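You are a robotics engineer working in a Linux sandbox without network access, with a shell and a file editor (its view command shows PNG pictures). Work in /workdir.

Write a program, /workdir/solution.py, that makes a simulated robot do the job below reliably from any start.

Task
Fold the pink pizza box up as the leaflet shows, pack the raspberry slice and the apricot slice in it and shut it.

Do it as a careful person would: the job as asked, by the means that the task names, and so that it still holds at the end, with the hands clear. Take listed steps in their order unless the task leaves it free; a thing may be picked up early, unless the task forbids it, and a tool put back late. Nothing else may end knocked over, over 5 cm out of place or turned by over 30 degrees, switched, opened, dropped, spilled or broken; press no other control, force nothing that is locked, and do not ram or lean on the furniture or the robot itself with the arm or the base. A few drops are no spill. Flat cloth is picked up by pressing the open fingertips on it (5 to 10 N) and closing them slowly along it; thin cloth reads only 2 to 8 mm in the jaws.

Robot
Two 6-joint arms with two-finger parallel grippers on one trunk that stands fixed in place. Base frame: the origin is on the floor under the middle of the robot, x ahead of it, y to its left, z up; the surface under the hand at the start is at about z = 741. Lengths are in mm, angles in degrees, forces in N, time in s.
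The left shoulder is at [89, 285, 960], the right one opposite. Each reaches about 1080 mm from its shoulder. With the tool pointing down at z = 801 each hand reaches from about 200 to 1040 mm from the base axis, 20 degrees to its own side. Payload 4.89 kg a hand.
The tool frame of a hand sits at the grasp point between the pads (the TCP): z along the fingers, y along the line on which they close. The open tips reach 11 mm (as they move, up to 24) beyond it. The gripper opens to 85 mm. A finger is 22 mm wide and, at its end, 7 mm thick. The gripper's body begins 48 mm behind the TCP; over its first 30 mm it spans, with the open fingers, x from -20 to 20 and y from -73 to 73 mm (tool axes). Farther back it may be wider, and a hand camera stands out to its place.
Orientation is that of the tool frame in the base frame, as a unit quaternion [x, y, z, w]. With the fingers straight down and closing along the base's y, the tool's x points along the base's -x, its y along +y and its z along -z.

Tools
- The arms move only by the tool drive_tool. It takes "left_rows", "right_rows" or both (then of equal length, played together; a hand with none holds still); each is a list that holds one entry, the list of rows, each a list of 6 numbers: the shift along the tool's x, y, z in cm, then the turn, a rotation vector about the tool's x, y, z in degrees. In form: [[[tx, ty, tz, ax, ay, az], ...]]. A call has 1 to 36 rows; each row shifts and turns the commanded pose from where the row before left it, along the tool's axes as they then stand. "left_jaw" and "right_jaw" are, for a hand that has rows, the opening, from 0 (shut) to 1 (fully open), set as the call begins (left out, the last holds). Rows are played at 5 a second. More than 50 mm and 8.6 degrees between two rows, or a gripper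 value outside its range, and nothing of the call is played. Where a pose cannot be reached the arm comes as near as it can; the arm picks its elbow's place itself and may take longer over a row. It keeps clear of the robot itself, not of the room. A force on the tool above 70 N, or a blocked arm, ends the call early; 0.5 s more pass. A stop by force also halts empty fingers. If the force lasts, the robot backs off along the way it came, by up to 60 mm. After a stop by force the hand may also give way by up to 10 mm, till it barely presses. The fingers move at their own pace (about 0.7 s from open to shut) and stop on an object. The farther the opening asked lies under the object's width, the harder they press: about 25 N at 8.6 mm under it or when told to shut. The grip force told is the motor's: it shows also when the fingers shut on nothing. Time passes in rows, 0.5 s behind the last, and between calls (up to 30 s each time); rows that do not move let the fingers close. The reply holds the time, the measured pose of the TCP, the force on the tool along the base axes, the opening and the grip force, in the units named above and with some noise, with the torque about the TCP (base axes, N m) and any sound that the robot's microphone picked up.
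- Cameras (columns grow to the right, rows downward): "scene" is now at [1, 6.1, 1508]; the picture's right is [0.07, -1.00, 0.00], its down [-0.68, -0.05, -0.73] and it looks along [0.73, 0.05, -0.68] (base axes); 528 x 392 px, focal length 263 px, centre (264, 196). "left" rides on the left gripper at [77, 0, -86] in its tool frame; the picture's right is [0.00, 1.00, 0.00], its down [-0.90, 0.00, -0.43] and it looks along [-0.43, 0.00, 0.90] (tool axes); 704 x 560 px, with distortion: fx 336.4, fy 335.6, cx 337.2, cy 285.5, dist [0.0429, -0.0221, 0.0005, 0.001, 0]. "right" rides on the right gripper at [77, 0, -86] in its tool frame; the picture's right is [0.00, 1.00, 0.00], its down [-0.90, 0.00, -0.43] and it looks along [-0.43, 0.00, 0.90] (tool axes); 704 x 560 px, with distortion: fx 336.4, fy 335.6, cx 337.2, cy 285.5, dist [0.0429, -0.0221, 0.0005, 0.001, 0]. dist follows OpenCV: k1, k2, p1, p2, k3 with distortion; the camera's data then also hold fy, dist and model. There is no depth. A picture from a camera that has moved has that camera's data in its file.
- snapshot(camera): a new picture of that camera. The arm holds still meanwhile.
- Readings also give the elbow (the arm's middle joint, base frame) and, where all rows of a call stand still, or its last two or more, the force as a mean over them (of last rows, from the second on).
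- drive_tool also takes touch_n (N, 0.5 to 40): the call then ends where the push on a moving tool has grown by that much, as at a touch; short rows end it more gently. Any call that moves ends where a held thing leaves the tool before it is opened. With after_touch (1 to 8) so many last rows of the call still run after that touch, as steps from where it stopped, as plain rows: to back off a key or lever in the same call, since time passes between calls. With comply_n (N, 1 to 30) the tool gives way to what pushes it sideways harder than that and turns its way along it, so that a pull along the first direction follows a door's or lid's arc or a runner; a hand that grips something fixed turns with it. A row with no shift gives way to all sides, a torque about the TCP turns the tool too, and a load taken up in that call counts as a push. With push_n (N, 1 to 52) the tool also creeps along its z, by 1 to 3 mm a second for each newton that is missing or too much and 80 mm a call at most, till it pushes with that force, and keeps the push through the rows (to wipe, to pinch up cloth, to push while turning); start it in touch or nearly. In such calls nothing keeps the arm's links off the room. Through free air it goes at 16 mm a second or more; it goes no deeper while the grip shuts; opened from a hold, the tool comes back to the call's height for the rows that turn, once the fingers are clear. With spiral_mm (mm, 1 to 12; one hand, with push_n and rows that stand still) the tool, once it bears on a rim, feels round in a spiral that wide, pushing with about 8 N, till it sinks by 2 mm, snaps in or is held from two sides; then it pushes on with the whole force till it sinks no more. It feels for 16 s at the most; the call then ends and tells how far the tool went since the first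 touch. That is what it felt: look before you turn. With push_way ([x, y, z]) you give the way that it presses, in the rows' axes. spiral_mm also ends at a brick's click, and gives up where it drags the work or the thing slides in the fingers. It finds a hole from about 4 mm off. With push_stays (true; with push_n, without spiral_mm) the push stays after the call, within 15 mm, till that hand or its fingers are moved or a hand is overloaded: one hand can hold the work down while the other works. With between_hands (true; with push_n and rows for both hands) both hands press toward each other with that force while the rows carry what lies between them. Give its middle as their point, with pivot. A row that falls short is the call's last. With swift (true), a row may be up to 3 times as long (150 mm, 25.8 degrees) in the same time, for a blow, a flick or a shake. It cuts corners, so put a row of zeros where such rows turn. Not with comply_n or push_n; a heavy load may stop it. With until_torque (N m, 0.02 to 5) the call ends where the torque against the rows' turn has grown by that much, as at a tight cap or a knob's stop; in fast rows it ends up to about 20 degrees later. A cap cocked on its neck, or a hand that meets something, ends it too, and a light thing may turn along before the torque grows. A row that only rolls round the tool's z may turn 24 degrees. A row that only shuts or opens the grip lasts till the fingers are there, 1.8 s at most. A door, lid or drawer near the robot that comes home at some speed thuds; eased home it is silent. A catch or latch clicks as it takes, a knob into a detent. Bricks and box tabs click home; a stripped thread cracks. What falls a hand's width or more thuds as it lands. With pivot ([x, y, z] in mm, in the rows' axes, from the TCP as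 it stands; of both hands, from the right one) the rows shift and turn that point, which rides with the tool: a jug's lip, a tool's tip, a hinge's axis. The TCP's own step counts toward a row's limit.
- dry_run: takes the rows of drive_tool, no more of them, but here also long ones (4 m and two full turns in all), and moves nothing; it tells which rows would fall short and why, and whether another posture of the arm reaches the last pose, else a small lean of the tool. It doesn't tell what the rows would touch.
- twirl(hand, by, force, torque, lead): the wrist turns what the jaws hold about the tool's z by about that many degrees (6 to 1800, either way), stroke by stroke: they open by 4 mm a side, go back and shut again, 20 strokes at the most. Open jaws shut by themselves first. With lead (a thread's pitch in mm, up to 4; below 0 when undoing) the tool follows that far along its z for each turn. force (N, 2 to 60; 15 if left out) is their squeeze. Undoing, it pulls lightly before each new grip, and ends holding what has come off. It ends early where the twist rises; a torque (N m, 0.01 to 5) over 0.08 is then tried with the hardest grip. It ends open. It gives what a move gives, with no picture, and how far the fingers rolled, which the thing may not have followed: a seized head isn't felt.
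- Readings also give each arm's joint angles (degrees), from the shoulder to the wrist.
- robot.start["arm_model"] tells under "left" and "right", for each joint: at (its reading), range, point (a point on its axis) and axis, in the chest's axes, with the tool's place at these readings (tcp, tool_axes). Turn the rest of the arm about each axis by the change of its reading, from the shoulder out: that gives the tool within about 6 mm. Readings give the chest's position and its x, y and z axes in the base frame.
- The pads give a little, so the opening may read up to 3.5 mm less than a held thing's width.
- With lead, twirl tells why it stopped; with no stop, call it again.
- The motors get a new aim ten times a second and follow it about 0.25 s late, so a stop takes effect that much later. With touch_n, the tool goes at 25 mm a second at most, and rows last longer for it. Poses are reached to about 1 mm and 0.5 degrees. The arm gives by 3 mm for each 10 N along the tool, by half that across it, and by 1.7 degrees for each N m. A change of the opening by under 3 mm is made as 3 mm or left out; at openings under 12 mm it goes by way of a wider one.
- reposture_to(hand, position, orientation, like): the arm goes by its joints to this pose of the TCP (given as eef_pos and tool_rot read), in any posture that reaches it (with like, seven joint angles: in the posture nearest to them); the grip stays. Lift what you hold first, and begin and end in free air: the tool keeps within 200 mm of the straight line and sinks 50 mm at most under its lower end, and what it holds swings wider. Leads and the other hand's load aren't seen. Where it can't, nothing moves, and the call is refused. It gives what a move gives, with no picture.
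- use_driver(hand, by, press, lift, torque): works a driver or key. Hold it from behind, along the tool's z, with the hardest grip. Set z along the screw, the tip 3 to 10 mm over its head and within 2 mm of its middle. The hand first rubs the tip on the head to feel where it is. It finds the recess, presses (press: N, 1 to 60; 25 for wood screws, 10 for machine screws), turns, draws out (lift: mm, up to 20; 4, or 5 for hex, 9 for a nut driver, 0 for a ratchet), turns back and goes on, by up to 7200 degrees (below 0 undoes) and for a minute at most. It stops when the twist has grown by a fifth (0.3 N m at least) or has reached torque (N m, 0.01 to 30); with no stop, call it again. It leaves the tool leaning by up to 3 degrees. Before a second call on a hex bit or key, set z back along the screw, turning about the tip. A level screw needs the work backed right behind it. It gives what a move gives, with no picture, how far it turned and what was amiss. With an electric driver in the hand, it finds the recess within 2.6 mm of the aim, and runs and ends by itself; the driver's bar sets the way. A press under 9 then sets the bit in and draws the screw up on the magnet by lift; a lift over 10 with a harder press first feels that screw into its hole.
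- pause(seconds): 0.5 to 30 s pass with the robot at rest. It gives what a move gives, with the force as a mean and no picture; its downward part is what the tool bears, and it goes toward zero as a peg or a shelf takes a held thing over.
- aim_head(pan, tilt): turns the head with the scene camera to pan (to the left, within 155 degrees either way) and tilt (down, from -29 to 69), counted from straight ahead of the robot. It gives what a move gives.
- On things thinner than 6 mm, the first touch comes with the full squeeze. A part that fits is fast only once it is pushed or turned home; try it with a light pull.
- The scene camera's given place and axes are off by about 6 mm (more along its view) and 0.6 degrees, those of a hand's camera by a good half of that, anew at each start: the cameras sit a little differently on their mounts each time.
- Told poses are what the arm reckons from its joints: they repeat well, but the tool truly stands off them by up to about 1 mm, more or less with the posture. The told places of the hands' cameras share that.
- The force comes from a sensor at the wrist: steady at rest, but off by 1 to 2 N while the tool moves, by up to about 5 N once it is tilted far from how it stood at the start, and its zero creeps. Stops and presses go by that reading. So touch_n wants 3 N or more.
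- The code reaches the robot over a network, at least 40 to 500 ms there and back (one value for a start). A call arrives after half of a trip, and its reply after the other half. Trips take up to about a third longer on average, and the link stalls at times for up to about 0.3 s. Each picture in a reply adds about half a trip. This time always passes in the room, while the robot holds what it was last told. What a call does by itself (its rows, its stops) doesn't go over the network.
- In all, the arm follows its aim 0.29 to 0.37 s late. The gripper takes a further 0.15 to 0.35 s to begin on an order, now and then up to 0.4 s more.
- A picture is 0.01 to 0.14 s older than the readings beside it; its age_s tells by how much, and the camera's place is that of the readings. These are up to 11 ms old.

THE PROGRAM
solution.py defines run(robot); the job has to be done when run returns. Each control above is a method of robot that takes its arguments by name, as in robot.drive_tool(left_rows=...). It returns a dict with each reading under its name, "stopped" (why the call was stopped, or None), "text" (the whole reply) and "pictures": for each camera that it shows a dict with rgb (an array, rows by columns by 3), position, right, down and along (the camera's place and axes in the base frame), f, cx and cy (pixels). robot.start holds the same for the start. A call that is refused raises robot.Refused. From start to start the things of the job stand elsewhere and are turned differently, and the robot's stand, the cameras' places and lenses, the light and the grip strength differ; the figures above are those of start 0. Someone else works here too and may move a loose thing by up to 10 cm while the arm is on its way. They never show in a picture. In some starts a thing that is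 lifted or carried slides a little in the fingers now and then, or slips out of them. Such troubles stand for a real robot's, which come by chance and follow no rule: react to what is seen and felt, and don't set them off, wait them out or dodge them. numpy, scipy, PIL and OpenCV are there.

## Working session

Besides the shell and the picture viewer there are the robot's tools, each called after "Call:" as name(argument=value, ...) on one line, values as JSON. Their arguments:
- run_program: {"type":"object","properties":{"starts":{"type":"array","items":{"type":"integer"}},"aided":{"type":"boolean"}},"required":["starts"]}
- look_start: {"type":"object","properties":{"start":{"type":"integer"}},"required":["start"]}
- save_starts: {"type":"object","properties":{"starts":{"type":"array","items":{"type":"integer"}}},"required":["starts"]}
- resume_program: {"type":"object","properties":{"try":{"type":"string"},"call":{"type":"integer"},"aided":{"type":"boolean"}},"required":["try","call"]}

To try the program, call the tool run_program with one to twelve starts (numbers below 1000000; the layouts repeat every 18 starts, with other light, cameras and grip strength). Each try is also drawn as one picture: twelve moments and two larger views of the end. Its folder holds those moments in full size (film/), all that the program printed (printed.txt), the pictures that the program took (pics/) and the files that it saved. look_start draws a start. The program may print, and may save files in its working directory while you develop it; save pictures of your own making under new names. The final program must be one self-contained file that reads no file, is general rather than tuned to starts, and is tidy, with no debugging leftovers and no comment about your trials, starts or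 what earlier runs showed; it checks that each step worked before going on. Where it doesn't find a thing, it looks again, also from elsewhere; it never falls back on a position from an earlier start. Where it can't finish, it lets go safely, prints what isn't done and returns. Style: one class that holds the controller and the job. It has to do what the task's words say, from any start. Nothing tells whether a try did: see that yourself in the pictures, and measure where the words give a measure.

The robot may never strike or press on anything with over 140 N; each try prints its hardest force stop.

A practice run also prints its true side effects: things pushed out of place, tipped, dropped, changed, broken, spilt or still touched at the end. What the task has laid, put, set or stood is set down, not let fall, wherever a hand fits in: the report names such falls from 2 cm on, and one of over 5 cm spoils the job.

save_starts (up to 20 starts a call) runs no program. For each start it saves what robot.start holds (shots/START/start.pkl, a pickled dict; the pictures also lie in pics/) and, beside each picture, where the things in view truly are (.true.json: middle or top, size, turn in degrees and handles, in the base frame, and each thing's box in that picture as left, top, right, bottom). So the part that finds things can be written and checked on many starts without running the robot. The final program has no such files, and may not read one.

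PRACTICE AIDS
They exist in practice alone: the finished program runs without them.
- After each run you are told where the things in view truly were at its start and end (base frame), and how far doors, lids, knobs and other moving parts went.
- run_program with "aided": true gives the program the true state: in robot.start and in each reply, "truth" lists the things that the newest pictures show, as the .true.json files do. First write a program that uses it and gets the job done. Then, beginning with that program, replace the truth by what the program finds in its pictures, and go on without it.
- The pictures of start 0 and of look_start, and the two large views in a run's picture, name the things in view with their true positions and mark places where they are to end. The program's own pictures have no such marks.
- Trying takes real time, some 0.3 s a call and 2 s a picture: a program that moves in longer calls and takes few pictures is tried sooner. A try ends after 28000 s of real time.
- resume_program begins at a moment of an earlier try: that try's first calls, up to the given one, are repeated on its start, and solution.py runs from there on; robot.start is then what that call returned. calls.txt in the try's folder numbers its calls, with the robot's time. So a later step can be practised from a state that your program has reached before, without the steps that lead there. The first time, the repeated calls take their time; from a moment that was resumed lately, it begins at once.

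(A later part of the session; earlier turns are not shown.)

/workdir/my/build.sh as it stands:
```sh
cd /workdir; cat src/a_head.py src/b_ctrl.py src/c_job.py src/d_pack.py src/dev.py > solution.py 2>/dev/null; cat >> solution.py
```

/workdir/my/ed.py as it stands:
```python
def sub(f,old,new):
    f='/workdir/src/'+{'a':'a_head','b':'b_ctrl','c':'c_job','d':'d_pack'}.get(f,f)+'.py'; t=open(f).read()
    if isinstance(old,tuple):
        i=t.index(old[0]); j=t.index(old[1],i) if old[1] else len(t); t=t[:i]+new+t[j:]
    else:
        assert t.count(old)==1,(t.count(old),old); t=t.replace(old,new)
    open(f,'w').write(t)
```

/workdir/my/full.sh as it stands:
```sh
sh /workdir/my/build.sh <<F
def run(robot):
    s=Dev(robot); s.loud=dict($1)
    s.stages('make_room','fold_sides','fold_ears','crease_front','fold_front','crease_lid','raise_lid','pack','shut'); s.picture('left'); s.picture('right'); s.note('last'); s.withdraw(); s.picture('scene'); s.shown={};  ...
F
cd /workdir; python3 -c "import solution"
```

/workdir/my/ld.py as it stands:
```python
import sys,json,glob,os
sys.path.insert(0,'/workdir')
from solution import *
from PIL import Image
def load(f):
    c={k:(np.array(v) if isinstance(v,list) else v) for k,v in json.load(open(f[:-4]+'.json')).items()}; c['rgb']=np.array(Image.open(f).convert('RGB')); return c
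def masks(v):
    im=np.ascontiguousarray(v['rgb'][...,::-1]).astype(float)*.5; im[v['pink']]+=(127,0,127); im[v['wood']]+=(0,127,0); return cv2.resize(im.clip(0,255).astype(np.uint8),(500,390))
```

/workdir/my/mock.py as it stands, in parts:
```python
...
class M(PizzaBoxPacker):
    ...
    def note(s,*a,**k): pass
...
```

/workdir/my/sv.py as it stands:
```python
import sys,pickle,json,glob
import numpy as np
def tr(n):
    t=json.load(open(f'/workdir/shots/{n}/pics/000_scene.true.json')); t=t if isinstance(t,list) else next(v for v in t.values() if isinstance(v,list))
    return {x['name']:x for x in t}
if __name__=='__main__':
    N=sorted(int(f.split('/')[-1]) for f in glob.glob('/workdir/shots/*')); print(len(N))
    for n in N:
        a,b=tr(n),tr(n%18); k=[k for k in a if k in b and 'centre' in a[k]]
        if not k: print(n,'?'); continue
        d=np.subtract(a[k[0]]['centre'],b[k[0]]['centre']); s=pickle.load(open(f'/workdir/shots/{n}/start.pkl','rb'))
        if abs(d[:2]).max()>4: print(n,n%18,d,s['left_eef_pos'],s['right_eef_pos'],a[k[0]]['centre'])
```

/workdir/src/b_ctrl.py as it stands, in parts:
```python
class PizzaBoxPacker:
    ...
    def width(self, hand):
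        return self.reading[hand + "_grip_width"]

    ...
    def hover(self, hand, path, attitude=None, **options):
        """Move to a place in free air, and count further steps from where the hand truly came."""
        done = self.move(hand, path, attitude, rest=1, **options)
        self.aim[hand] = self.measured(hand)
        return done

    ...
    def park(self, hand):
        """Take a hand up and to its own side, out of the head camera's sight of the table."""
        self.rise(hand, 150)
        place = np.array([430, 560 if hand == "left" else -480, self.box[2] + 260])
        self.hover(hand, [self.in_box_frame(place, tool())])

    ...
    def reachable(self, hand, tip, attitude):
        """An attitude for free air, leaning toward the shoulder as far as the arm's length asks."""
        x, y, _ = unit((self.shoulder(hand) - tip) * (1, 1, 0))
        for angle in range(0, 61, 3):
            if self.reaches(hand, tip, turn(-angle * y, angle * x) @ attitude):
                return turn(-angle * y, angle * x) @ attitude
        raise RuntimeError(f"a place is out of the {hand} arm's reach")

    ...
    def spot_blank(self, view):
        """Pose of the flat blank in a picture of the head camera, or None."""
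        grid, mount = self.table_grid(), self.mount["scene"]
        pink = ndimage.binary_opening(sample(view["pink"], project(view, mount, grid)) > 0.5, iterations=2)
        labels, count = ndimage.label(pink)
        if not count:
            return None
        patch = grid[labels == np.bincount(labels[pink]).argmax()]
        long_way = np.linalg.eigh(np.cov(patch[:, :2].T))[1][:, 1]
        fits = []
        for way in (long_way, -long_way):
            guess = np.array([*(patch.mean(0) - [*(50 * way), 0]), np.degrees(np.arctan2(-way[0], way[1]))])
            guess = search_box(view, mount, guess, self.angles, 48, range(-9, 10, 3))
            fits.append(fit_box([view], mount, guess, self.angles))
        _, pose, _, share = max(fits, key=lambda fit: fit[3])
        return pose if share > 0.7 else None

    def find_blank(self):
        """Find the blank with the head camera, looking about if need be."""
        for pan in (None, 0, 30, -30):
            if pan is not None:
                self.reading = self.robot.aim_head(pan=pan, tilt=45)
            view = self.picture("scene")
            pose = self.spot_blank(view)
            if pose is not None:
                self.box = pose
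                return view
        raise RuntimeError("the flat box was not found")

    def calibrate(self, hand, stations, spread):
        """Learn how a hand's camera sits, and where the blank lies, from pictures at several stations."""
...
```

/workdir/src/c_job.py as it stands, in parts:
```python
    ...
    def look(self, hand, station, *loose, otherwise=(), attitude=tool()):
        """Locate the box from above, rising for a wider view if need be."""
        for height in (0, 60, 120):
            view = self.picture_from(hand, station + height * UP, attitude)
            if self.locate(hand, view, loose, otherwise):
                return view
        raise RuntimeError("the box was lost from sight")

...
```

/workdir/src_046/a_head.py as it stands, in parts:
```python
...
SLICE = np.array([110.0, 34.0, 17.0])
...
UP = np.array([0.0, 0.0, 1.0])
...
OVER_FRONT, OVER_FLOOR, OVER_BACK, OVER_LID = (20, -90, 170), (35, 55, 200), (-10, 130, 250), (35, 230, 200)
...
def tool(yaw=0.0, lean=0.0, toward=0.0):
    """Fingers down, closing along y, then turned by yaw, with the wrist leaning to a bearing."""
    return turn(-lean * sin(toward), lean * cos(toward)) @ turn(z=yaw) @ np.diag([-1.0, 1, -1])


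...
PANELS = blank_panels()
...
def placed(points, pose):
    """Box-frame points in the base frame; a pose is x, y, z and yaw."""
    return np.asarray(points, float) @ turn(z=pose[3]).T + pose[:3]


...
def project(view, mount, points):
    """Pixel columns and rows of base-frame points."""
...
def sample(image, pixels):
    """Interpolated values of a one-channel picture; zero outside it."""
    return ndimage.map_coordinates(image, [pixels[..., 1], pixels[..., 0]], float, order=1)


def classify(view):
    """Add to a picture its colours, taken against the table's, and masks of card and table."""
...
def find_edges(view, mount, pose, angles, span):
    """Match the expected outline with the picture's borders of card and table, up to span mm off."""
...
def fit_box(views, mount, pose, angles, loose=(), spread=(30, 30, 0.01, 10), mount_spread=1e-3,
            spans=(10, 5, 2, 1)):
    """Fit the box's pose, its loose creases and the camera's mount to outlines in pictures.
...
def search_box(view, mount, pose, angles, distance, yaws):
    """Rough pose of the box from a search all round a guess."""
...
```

```bash
cd /workdir && python3 - <<'E'
import glob,re
import numpy as np
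rows=[];allg=[]
for f in sorted(glob.glob('runs/0[345]*/log.txt')):
    if f<'runs/039': continue
    g=None; on=False
    for l in open(f):
        if l.startswith('=='): on='pack' in l
        if not on: continue
        w=l.replace('[',' ').replace(']',' ').split()
        if len(w)>4 and w[1]=='grip': g=[float(x) for x in w[2:5]]; allg.append(g)
        if len(w)>9 and w[1]=='held': h=[float(w[5]),float(w[9])]
        if len(w)>5 and w[1]=='put': rows.append(g+h+[float(w[5])])
rows=np.array(sorted(rows,key=lambda r:r[1])); np.set_printoptions(suppress=True,linewidth=200)
print('ask width force | z force | put force'); 
for lo in np.arange(29.5,34.5,.5):
    r=rows[(rows[:,1]>=lo)&(rows[:,1]<lo+.5)]; a=np.array([g for g in allg if lo<=g[1]<lo+.5])
    if len(a): print(lo,len(a),'F',a[:,2].min(),np.median(a[:,2]),a[:,2].max(),'| z',np.sort(r[:,3])[:4],'Fput',np.sort(r[:,5])[:4])
a=np.array(allg); d=a[:,1]-a[:,0]; print(d.mean(),d.std(),d.min(),d.max())
E
cd my; python3 - <<'E'
from mock import *
for n in (8,9,10):
    d=pickle.load(open(f'/workdir/runs/051_start117/v{n:03d}_left.pkl','rb')); v=classify(d['view'])
    x=np.arange(620,760,1.); 
    out=[]
    for y in (-100,0,100,200):
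        w=sample(v['wood'],project(v,d['mount'],np.stack([x,x*0+y,x*0+730.4],-1)))>.5
        i=np.where(~w)[0]; i=i[x[i]<712]; out.append(x[i[-1]] if len(i) else None)
    print(v['position'].round(),out)
E
```

```text
ask width force | z force | put force
29.5 1 F 1.9 1.9 1.9 | z [55.6] Fput [2.3]
30.0 1 F 2.9 2.9 2.9 | z [57.] Fput [2.2]
30.5 1 F 3.0 3.0 3.0 | z [57.7] Fput [3.3]
31.0 9 F 1.3 2.2 2.9 | z [55.  56.9 57.1 58. ] Fput [1.5 1.6 1.8 2.2]
31.5 12 F 1.0 2.0 2.6 | z [54.9 55.1 55.9 56.4] Fput [1.1 1.5 1.5 1.6]
32.0 11 F 0.1 0.9 1.4 | z [54.7 55.8 56.4 56.5] Fput [0.9 1.  1.3 1.3]
32.5 20 F 0.3 0.95 1.3 | z [54.9 55.1 55.2 55.5] Fput [0.5 0.5 0.7 0.7]
33.0 30 F 0.1 0.8500000000000001 1.3 | z [55.5 55.6 55.9 56.6] Fput [0.4 0.4 0.5 0.5]
33.5 13 F 0.5 0.8 1.1 | z [55.6 55.7 57.3 58.6] Fput [0.  0.  0.6 1.1]
0.1520408163265286 0.6444788421087723 -1.5000000000000036 1.0999999999999979
[ 825.   68. 1019.] [np.float64(711.0), np.float64(711.0), np.float64(711.0), np.float64(711.0)]
[ 826.   69. 1016.] [np.float64(711.0), np.float64(711.0), np.float64(711.0), np.float64(711.0)]
[ 798.  176. 1027.] [np.float64(711.0), np.float64(711.0), np.float64(711.0), np.float64(711.0)]
```

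```bash
cd /workdir/my; python3 - <<'E'
from mock import *
for f in sorted(glob.glob('/workdir/runs/051_start117/v0[01]*_[lr]*.pkl'))[:11]:
    d=pickle.load(open(f,'rb')); v=classify(d['view']); mt=pickle.load(open('/workdir/runs/051_start117/state_fold_sides.pkl','rb'))['mount'][f.split('_')[-1][:-4]]
    x=np.arange(620,760,1.); 
    out=[]
    for y in (-100,0,100,200):
        px=project(v,mt,np.stack([x,x*0+y,x*0+730.4],-1)); ins=((px>2)&(px<(700,556))).all(1)
        w=sample(v['wood'],px)>.5
        i=np.where(w)[0]; out.append(int(x[i[0]]) if len(i) and i[0]>3 and ins[i[0]-4] else None)
    print(f[-14:],v['position'].round(),out)
E
```

```text
/v002_left.pkl [ 804.  203. 1036.] [None, 704, 704, 705]
/v003_left.pkl [ 813.  202. 1038.] [626, 704, 704, 705]
/v004_left.pkl [ 792.   52. 1038.] [None, None, 703, 704]
/v005_left.pkl [ 899.  -35. 1046.] [701, 701, 745, 705]
/v006_left.pkl [802. -35. 906.] [None, None, None, None]
/v007_left.pkl [756. 161. 948.] [None, None, None, 704]
/v008_left.pkl [ 825.   68. 1019.] [None, None, None, None]
/v009_left.pkl [ 826.   69. 1016.] [None, None, None, None]
/v010_left.pkl [ 798.  176. 1027.] [None, None, None, None]
v011_right.pkl [727.  34. 984.] [702, 702, None, None]
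v012_right.pkl [710.   4. 963.] [702, 702, 702, 703]
```

```bash
cd /workdir/my && python3 - <<'E'
from ed import sub
sub('c','''            self.hover("left", [beside + 70 * UP] * 4 + [beside + 12 * UP, beside + 5 * UP], attitude,
                       jaw=opening)
''','''            over = beside + 70 * UP, self.reachable("left", beside + 70 * UP, attitude)
            self.hover("left", [over] * 4 + [(beside + z * UP, attitude) for z in (12, 5)], jaw=opening)
''')
sub('d','(32.7, 32, 31.2, 30.4, 29.6)','(32, 31.5, 31, 30.3, 29.6)')
sub('d','''            if self.reading[hand + "_gripper_force"] > 0.85:''','''            if self.reading[hand + "_gripper_force"] > 0.85 and self.width(hand) < SLICE[1] - 1.4:''')
sub('d','return share > 0.6 and abs','return share > 0.33 and abs')
sub('d','jaw=39.8, rest=5','jaw=39.5, rest=5')
E
sh full.sh ""
```

```text
(no output)
```

Call:
save_starts(starts=[1100,1101,1102,1103,1104,1105,1106,1107,1108,1109,1110,1111,1112,1113,1114,1115,1116,1117,1118,1119])

```text
shots/1100: start.pkl, pics/000_scene.true.json, pics/000_right.true.json, pics/000_left.true.json
shots/1101: start.pkl, pics/000_scene.true.json, pics/000_right.true.json, pics/000_left.true.json
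shots/1102: start.pkl, pics/000_scene.true.json, pics/000_right.true.json, pics/000_left.true.json
shots/1103: start.pkl, pics/000_scene.true.json, pics/000_right.true.json, pics/000_left.true.json
shots/1104: start.pkl, pics/000_scene.true.json, pics/000_right.true.json, pics/000_left.true.json
shots/1105: start.pkl, pics/000_scene.true.json, pics/000_right.true.json, pics/000_left.true.json
shots/1106: start.pkl, pics/000_scene.true.json, pics/000_right.true.json, pics/000_left.true.json
shots/1107: start.pkl, pics/000_scene.true.json, pics/000_right.true.json, pics/000_left.true.json
shots/1108: start.pkl, pics/000_scene.true.json, pics/000_right.true.json, pics/000_left.true.json
shots/1109: start.pkl, pics/000_scene.true.json, pics/000_right.true.json, pics/000_left.true.json
shots/1110: start.pkl, pics/000_scene.true.json, pics/000_right.true.json, pics/000_left.true.json
shots/1111: start.pkl, pics/000_scene.true.json, pics/000_right.true.json, pics/000_left.true.json
shots/1112: start.pkl, pics/000_scene.true.json, pics/000_right.true.json, pics/000_left.true.json
shots/1113: start.pkl, pics/000_scene.true.json, pics/000_right.true.json, pics/000_left.true.json
shots/1114: start.pkl, pics/000_scene.true.json, pics/000_right.true.json, pics/000_left.true.json
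shots/1115: start.pkl, pics/000_scene.true.json, pics/000_right.true.json, pics/000_left.true.json
shots/1116: start.pkl, pics/000_scene.true.json, pics/000_right.true.json, pics/000_left.true.json
shots/1117: start.pkl, pics/000_scene.true.json, pics/000_right.true.json, pics/000_left.true.json
shots/1118: start.pkl, pics/000_scene.true.json, pics/000_right.true.json, pics/000_left.true.json
shots/1119: start.pkl, pics/000_scene.true.json, pics/000_right.true.json, pics/000_left.true.json
```

Call:
save_starts(starts=[1120,1121,1122,1123,1124,1125,1126,1127,1128,1129,1130,1131,1132,1133,1134,1135,1136,1137,1138,1139])

```text
shots/1120: start.pkl, pics/000_scene.true.json, pics/000_right.true.json, pics/000_left.true.json
shots/1121: start.pkl, pics/000_scene.true.json, pics/000_right.true.json, pics/000_left.true.json
shots/1122: start.pkl, pics/000_scene.true.json, pics/000_right.true.json, pics/000_left.true.json
shots/1123: start.pkl, pics/000_scene.true.json, pics/000_right.true.json, pics/000_left.true.json
shots/1124: start.pkl, pics/000_scene.true.json, pics/000_right.true.json, pics/000_left.true.json
shots/1125: start.pkl, pics/000_scene.true.json, pics/000_right.true.json, pics/000_left.true.json
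shots/1126: start.pkl, pics/000_scene.true.json, pics/000_right.true.json, pics/000_left.true.json
shots/1127: start.pkl, pics/000_scene.true.json, pics/000_right.true.json, pics/000_left.true.json
shots/1128: start.pkl, pics/000_scene.true.json, pics/000_right.true.json, pics/000_left.true.json
shots/1129: start.pkl, pics/000_scene.true.json, pics/000_right.true.json, pics/000_left.true.json
shots/1130: start.pkl, pics/000_scene.true.json, pics/000_right.true.json, pics/000_left.true.json
shots/1131: start.pkl, pics/000_scene.true.json, pics/000_right.true.json, pics/000_left.true.json
shots/1132: start.pkl, pics/000_scene.true.json, pics/000_right.true.json, pics/000_left.true.json
shots/1133: start.pkl, pics/000_scene.true.json, pics/000_right.true.json, pics/000_left.true.json
shots/1134: start.pkl, pics/000_scene.true.json, pics/000_right.true.json, pics/000_left.true.json
shots/1135: start.pkl, pics/000_scene.true.json, pics/000_right.true.json, pics/000_left.true.json
shots/1136: start.pkl, pics/000_scene.true.json, pics/000_right.true.json, pics/000_left.true.json
shots/1137: start.pkl, pics/000_scene.true.json, pics/000_right.true.json, pics/000_left.true.json
shots/1138: start.pkl, pics/000_scene.true.json, pics/000_right.true.json, pics/000_left.true.json
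shots/1139: start.pkl, pics/000_scene.true.json, pics/000_right.true.json, pics/000_left.true.json
```

Call:
save_starts(starts=[1140,1141,1142,1143,1144,1145,1146,1147,1148,1149,1150,1151,1152,1153,1154,1155,1156,1157,1158,1159])

```text
shots/1140: start.pkl, pics/000_scene.true.json, pics/000_right.true.json, pics/000_left.true.json
shots/1141: start.pkl, pics/000_scene.true.json, pics/000_right.true.json, pics/000_left.true.json
shots/1142: start.pkl, pics/000_scene.true.json, pics/000_right.true.json, pics/000_left.true.json
shots/1143: start.pkl, pics/000_scene.true.json, pics/000_right.true.json, pics/000_left.true.json
shots/1144: start.pkl, pics/000_scene.true.json, pics/000_right.true.json, pics/000_left.true.json
shots/1145: start.pkl, pics/000_scene.true.json, pics/000_right.true.json, pics/000_left.true.json
shots/1146: start.pkl, pics/000_scene.true.json, pics/000_right.true.json, pics/000_left.true.json
shots/1147: start.pkl, pics/000_scene.true.json, pics/000_right.true.json, pics/000_left.true.json
shots/1148: start.pkl, pics/000_scene.true.json, pics/000_right.true.json, pics/000_left.true.json
shots/1149: start.pkl, pics/000_scene.true.json, pics/000_right.true.json, pics/000_left.true.json
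shots/1150: start.pkl, pics/000_scene.true.json, pics/000_right.true.json, pics/000_left.true.json
shots/1151: start.pkl, pics/000_scene.true.json, pics/000_right.true.json, pics/000_left.true.json
shots/1152: start.pkl, pics/000_scene.true.json, pics/000_right.true.json, pics/000_left.true.json
shots/1153: start.pkl, pics/000_scene.true.json, pics/000_right.true.json, pics/000_left.true.json
shots/1154: start.pkl, pics/000_scene.true.json, pics/000_right.true.json, pics/000_left.true.json
shots/1155: start.pkl, pics/000_scene.true.json, pics/000_right.true.json, pics/000_left.true.json
shots/1156: start.pkl, pics/000_scene.true.json, pics/000_right.true.json, pics/000_left.true.json
shots/1157: start.pkl, pics/000_scene.true.json, pics/000_right.true.json, pics/000_left.true.json
shots/1158: start.pkl, pics/000_scene.true.json, pics/000_right.true.json, pics/000_left.true.json
shots/1159: start.pkl, pics/000_scene.true.json, pics/000_right.true.json, pics/000_left.true.json
```

```bash
cd /workdir/my && python3 sv.py; nproc; cat > t6.py <<'E'
from mock import *
from sv import tr
from multiprocessing import Pool
import json
def one(n):
    st=pickle.load(open(f'/workdir/shots/{n}/start.pkl','rb')); T={}
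    for c in ('scene','left','right'):
        t=json.load(open(f'/workdir/shots/{n}/pics/000_{c}.true.json')); t=t if isinstance(t,list) else next(v for v in t.values() if isinstance(v,list)); T.update({x['name']:x for x in t})
    if 'pink pizza box' not in T: return n,None
    t=T['pink pizza box']; pose=np.array([*t['centre'],t['yaw']],float)-(0,0,1,0)
    out=[]
    for c in ('scene','left','right'):
        v=classify(st['pictures'][c]); m=M([0,0,741,0])
        e,cnt=find_edges(v,np.zeros(6),pose,m.angles,15)
        sh=fit_box([v],np.zeros(6),pose,m.angles,spans=(25,15,10,5,2,1))[3] if cnt>100 else np.nan
        out.append(sh)
        if c=='scene':
            p=m.spot_blank(v); err=None if p is None else (p-pose)[[0,1,3]].round()
    return n,np.round(out,2),err
if __name__=='__main__':
    N=sorted(int(f.split('/')[-1]) for f in glob.glob('/workdir/shots/*'))
    with Pool(4) as P: R_=P.map(one,N)
    pickle.dump(R_,open('t6.pkl','wb'))
    for r in R_:
        if r[1] is None: continue
        if np.nanmin([*r[1],1])<.8 or (r[2] is not None and abs(r[2]).max()>35): print(r)
    print('none',[r[0] for r in R_ if r[1] is not None and r[2] is None])
E
OMP_NUM_THREADS=1 timeout 560 python3 t6.py
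```

```text
138
117 9 [100.  -1. -17.] [547.8, 117.7, 1039.2] [714.7, -313.6, 962.1] [898.0, 26.0, 731.0]
1017 9 [100.  -1.  -7.] [667.9, 200.9, 989.3] [645.8, -396.9, 1081.9] [898.0, 26.0, 741.0]
1107 9 [100.  -1.  -8.] [654.3, 279.6, 974.8] [541.2, -264.5, 1068.4] [898.0, 26.0, 740.0]
1125 9 [100.  -1.  -6.] [548.5, 115.5, 1077.4] [645.5, -312.7, 980.4] [898.0, 26.0, 742.0]
1143 9 [100.  -1. -11.] [580.1, 215.2, 1041.7] [691.9, -369.9, 1008.4] [898.0, 26.0, 737.0]
2
(125, array([1.  , 0.98, 1.  ]), array([41., 17., -0.]))
(1011, array([0.92, 1.  ,  nan]), array([ -69.,  107., -183.]))
(1012, array([0.91, 1.  , 0.99]), array([ 10., 124., 176.]))
(1148, array([1.  , 0.77,  nan]), array([ 7.,  4., -1.]))
none []
```

```bash
cd /workdir/my && python3 - <<'E'
from ld import *
ims=[]
for n,c in ((1011,'scene'),(1012,'scene'),(1148,'left')):
    v=classify(load(f'/workdir/shots/{n}/pics/000_{c}.png')); ims.append(np.vstack([cv2.resize(v['rgb'][...,::-1],(500,390)),masks(v)]))
cv2.imwrite('/workdir/pics/t6.png',np.hstack(ims))
E
```

```text
(no output)
```

View /workdir/pics/t6.png

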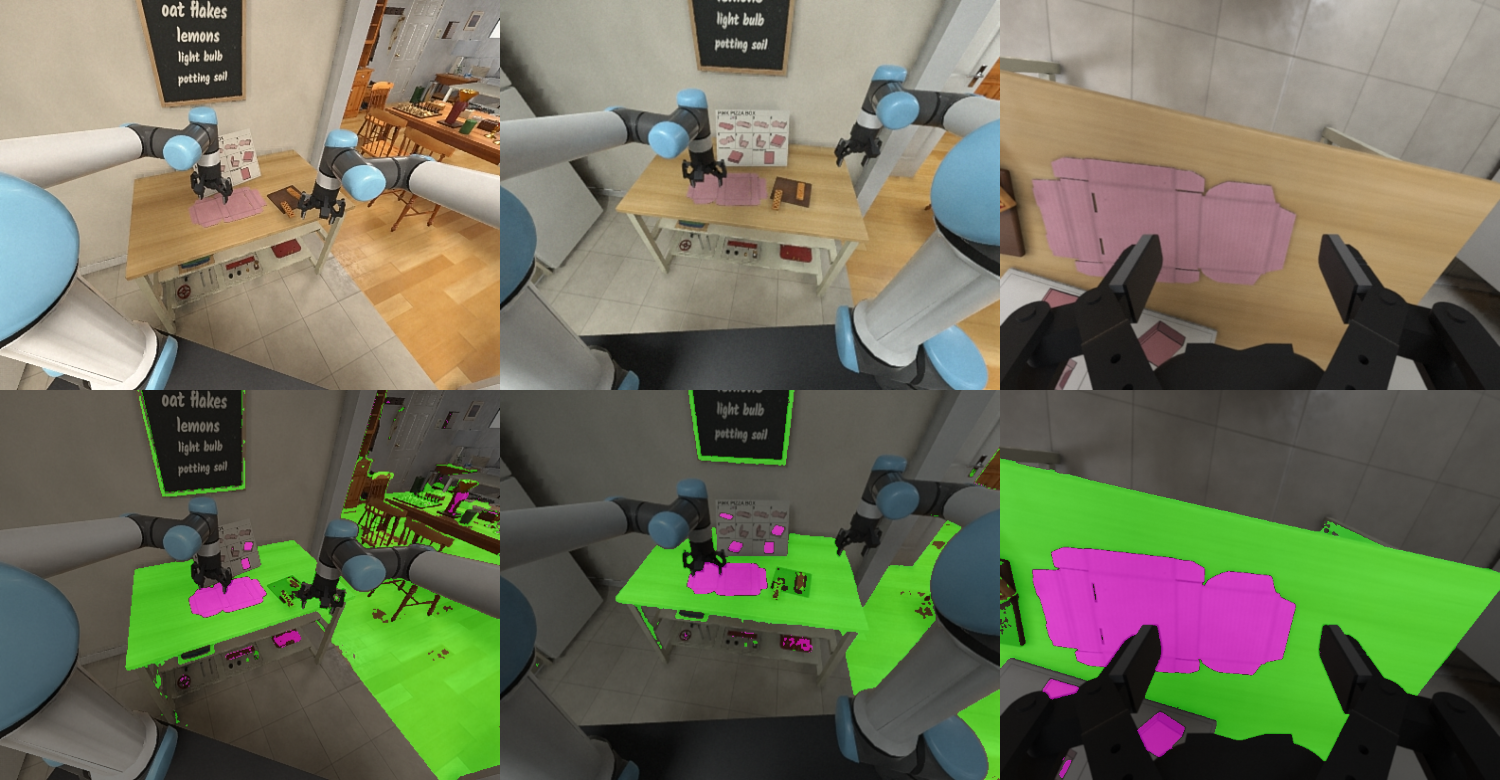

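```bash
cd /workdir/my && cat > t7.py <<'E'
from mock import *
from ld import load
from multiprocessing import Pool
def one(f):
    v=classify(load(f)); m=M([0,0,741,0]); got=[]
    def fb(*a,**k):
        r=fit_box(*a,**k); got.append(r); return r
    S.fit_box=fb
    p=m.spot_blank(v); got.sort(key=lambda r:abs(r[1][3]))
    return f.split('/')[3],round(got[0][3],2),round(got[1][3],2)
if __name__=='__main__':
    F=[]
    for d in sorted(glob.glob('/workdir/runs/04[02-6]_*')+glob.glob('/workdir/runs/051_*')):
        if d.split('/')[-1][:3] in('043','045'): continue
        fs=sorted(glob.glob(d+'/pics/*_scene.png'))
        if len(fs)>1: F.append(fs[1])
    with Pool(2) as P: R_=P.map(one,F)
    R_.sort(key=lambda r:r[1]-r[2]); print(len(R_)); [print(r[0],float(r[1]),float(r[2])) for r in R_[:8]]
E
OMP_NUM_THREADS=1 timeout 560 python3 t7.py
```

```text
38
044_start52 1.0 0.98
051_start1017 0.99 0.97
040_start17 1.0 0.97
044_start38 1.0 0.97
044_start49 1.0 0.97
044_start50 0.99 0.96
044_start53 1.0 0.97
046_start117 0.98 0.95
```

```bash
cd /workdir/my && python3 - <<'E'
from ed import sub
sub('b',('''        fits = []
        for way in (long_way''','''    def find_blank'''),'''        fits = []
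        for way in (long_way, -long_way):
            guess = np.array([*(patch.mean(0) - [*(50 * way), 0]), np.degrees(np.arctan2(-way[0], way[1]))])
            guess = search_box(view, mount, guess, self.angles, 48, range(-9, 10, 3))
            _, pose, _, share = fit_box([view], mount, guess, self.angles)
            covered = np.zeros(pink.shape, np.uint8)
            for *_, outline in PANELS.values():
                corners = (placed(outline, pose) - grid[0, 0])[:, 1::-1]
                cv2.fillPoly(covered, [np.round(corners).astype(np.int32)], 1, shift=2)
            fits.append(((covered != pink).sum(), pose, share))
        self.note("ends", [[fit[0], fit[1][3]] for fit in fits], pink.sum() - len(patch))
        _, pose, share = min(fits, key=lambda fit: fit[0])
        return pose if share > 0.7 else None

''')
E
sh full.sh ""; cat > t7.py <<'E'
from mock import *
from ld import load
from multiprocessing import Pool
def one(f):
    v=classify(load(f)); m=M([0,0,741,0]); got=[]
    m.note=lambda *a: got.extend(a[1:])
    p=m.spot_blank(v); g=sorted(got[0],key=lambda r:abs(r[1]))
    return f.split('/')[3],int(g[0][0]-got[1]),int(g[1][0]-got[1])
if __name__=='__main__':
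    F=[]
    for d in sorted(glob.glob('/workdir/runs/04[02-6]_*')+glob.glob('/workdir/runs/051_*')):
        if d.split('/')[-1][:3] in('043','045'): continue
        fs=sorted(glob.glob(d+'/pics/*_scene.png'))
        if len(fs)>1: F.append(fs[1])
    for G in (F,sorted(glob.glob('/workdir/shots/10*/pics/000_scene.png'))):
        with Pool(2) as P: R_=P.map(one,G)
        R_.sort(key=lambda r:r[2]-r[1]); print(len(R_),R_[:7],R_[len(R_)//2])
E
OMP_NUM_THREADS=1 timeout 560 python3 t7.py
```

```text
38 [('046_start117', 421, 703), ('051_start117', 428, 713), ('040_start17', 377, 682), ('040_start13', 438, 776), ('044_start43', 304, 642), ('042_start21', 302, 643), ('046_start116', 361, 707)] ('046_start118', 245, 656)
59 [('1040', 628, 874), ('1012', 613, 871), ('1042', 749, 1010), ('1002', 481, 758), ('1052', 465, 743), ('1021', 435, 719), ('1014', 394, 683)] ('1018', 274, 669)
```

```bash
cd /workdir/my && python3 - <<'E'
from ed import sub
sub('c',('''        self.hover("left", [(-10, 250, 200)], tool())
''','''    # ----- Folding'''),'''        stations = [((-40, -150, 170), tool(-40, 10, 180)), ((-40, -130, 150), tool(0, 10, 180)),
                    ((0, -70, 130), tool(90, 20, -120))]
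        for _ in range(3):
            self.hover("left", [(-10, 250, 200)], tool())
            if self.calibrate("right", stations, (1.2, 1.2, 0.7, 0.2)):
                return
            self.park("right")
            self.look("left", OVER_FLOOR)
        raise RuntimeError("the right camera did not find the box")

''')
E
sh full.sh ""
```

```text
(no output)
```

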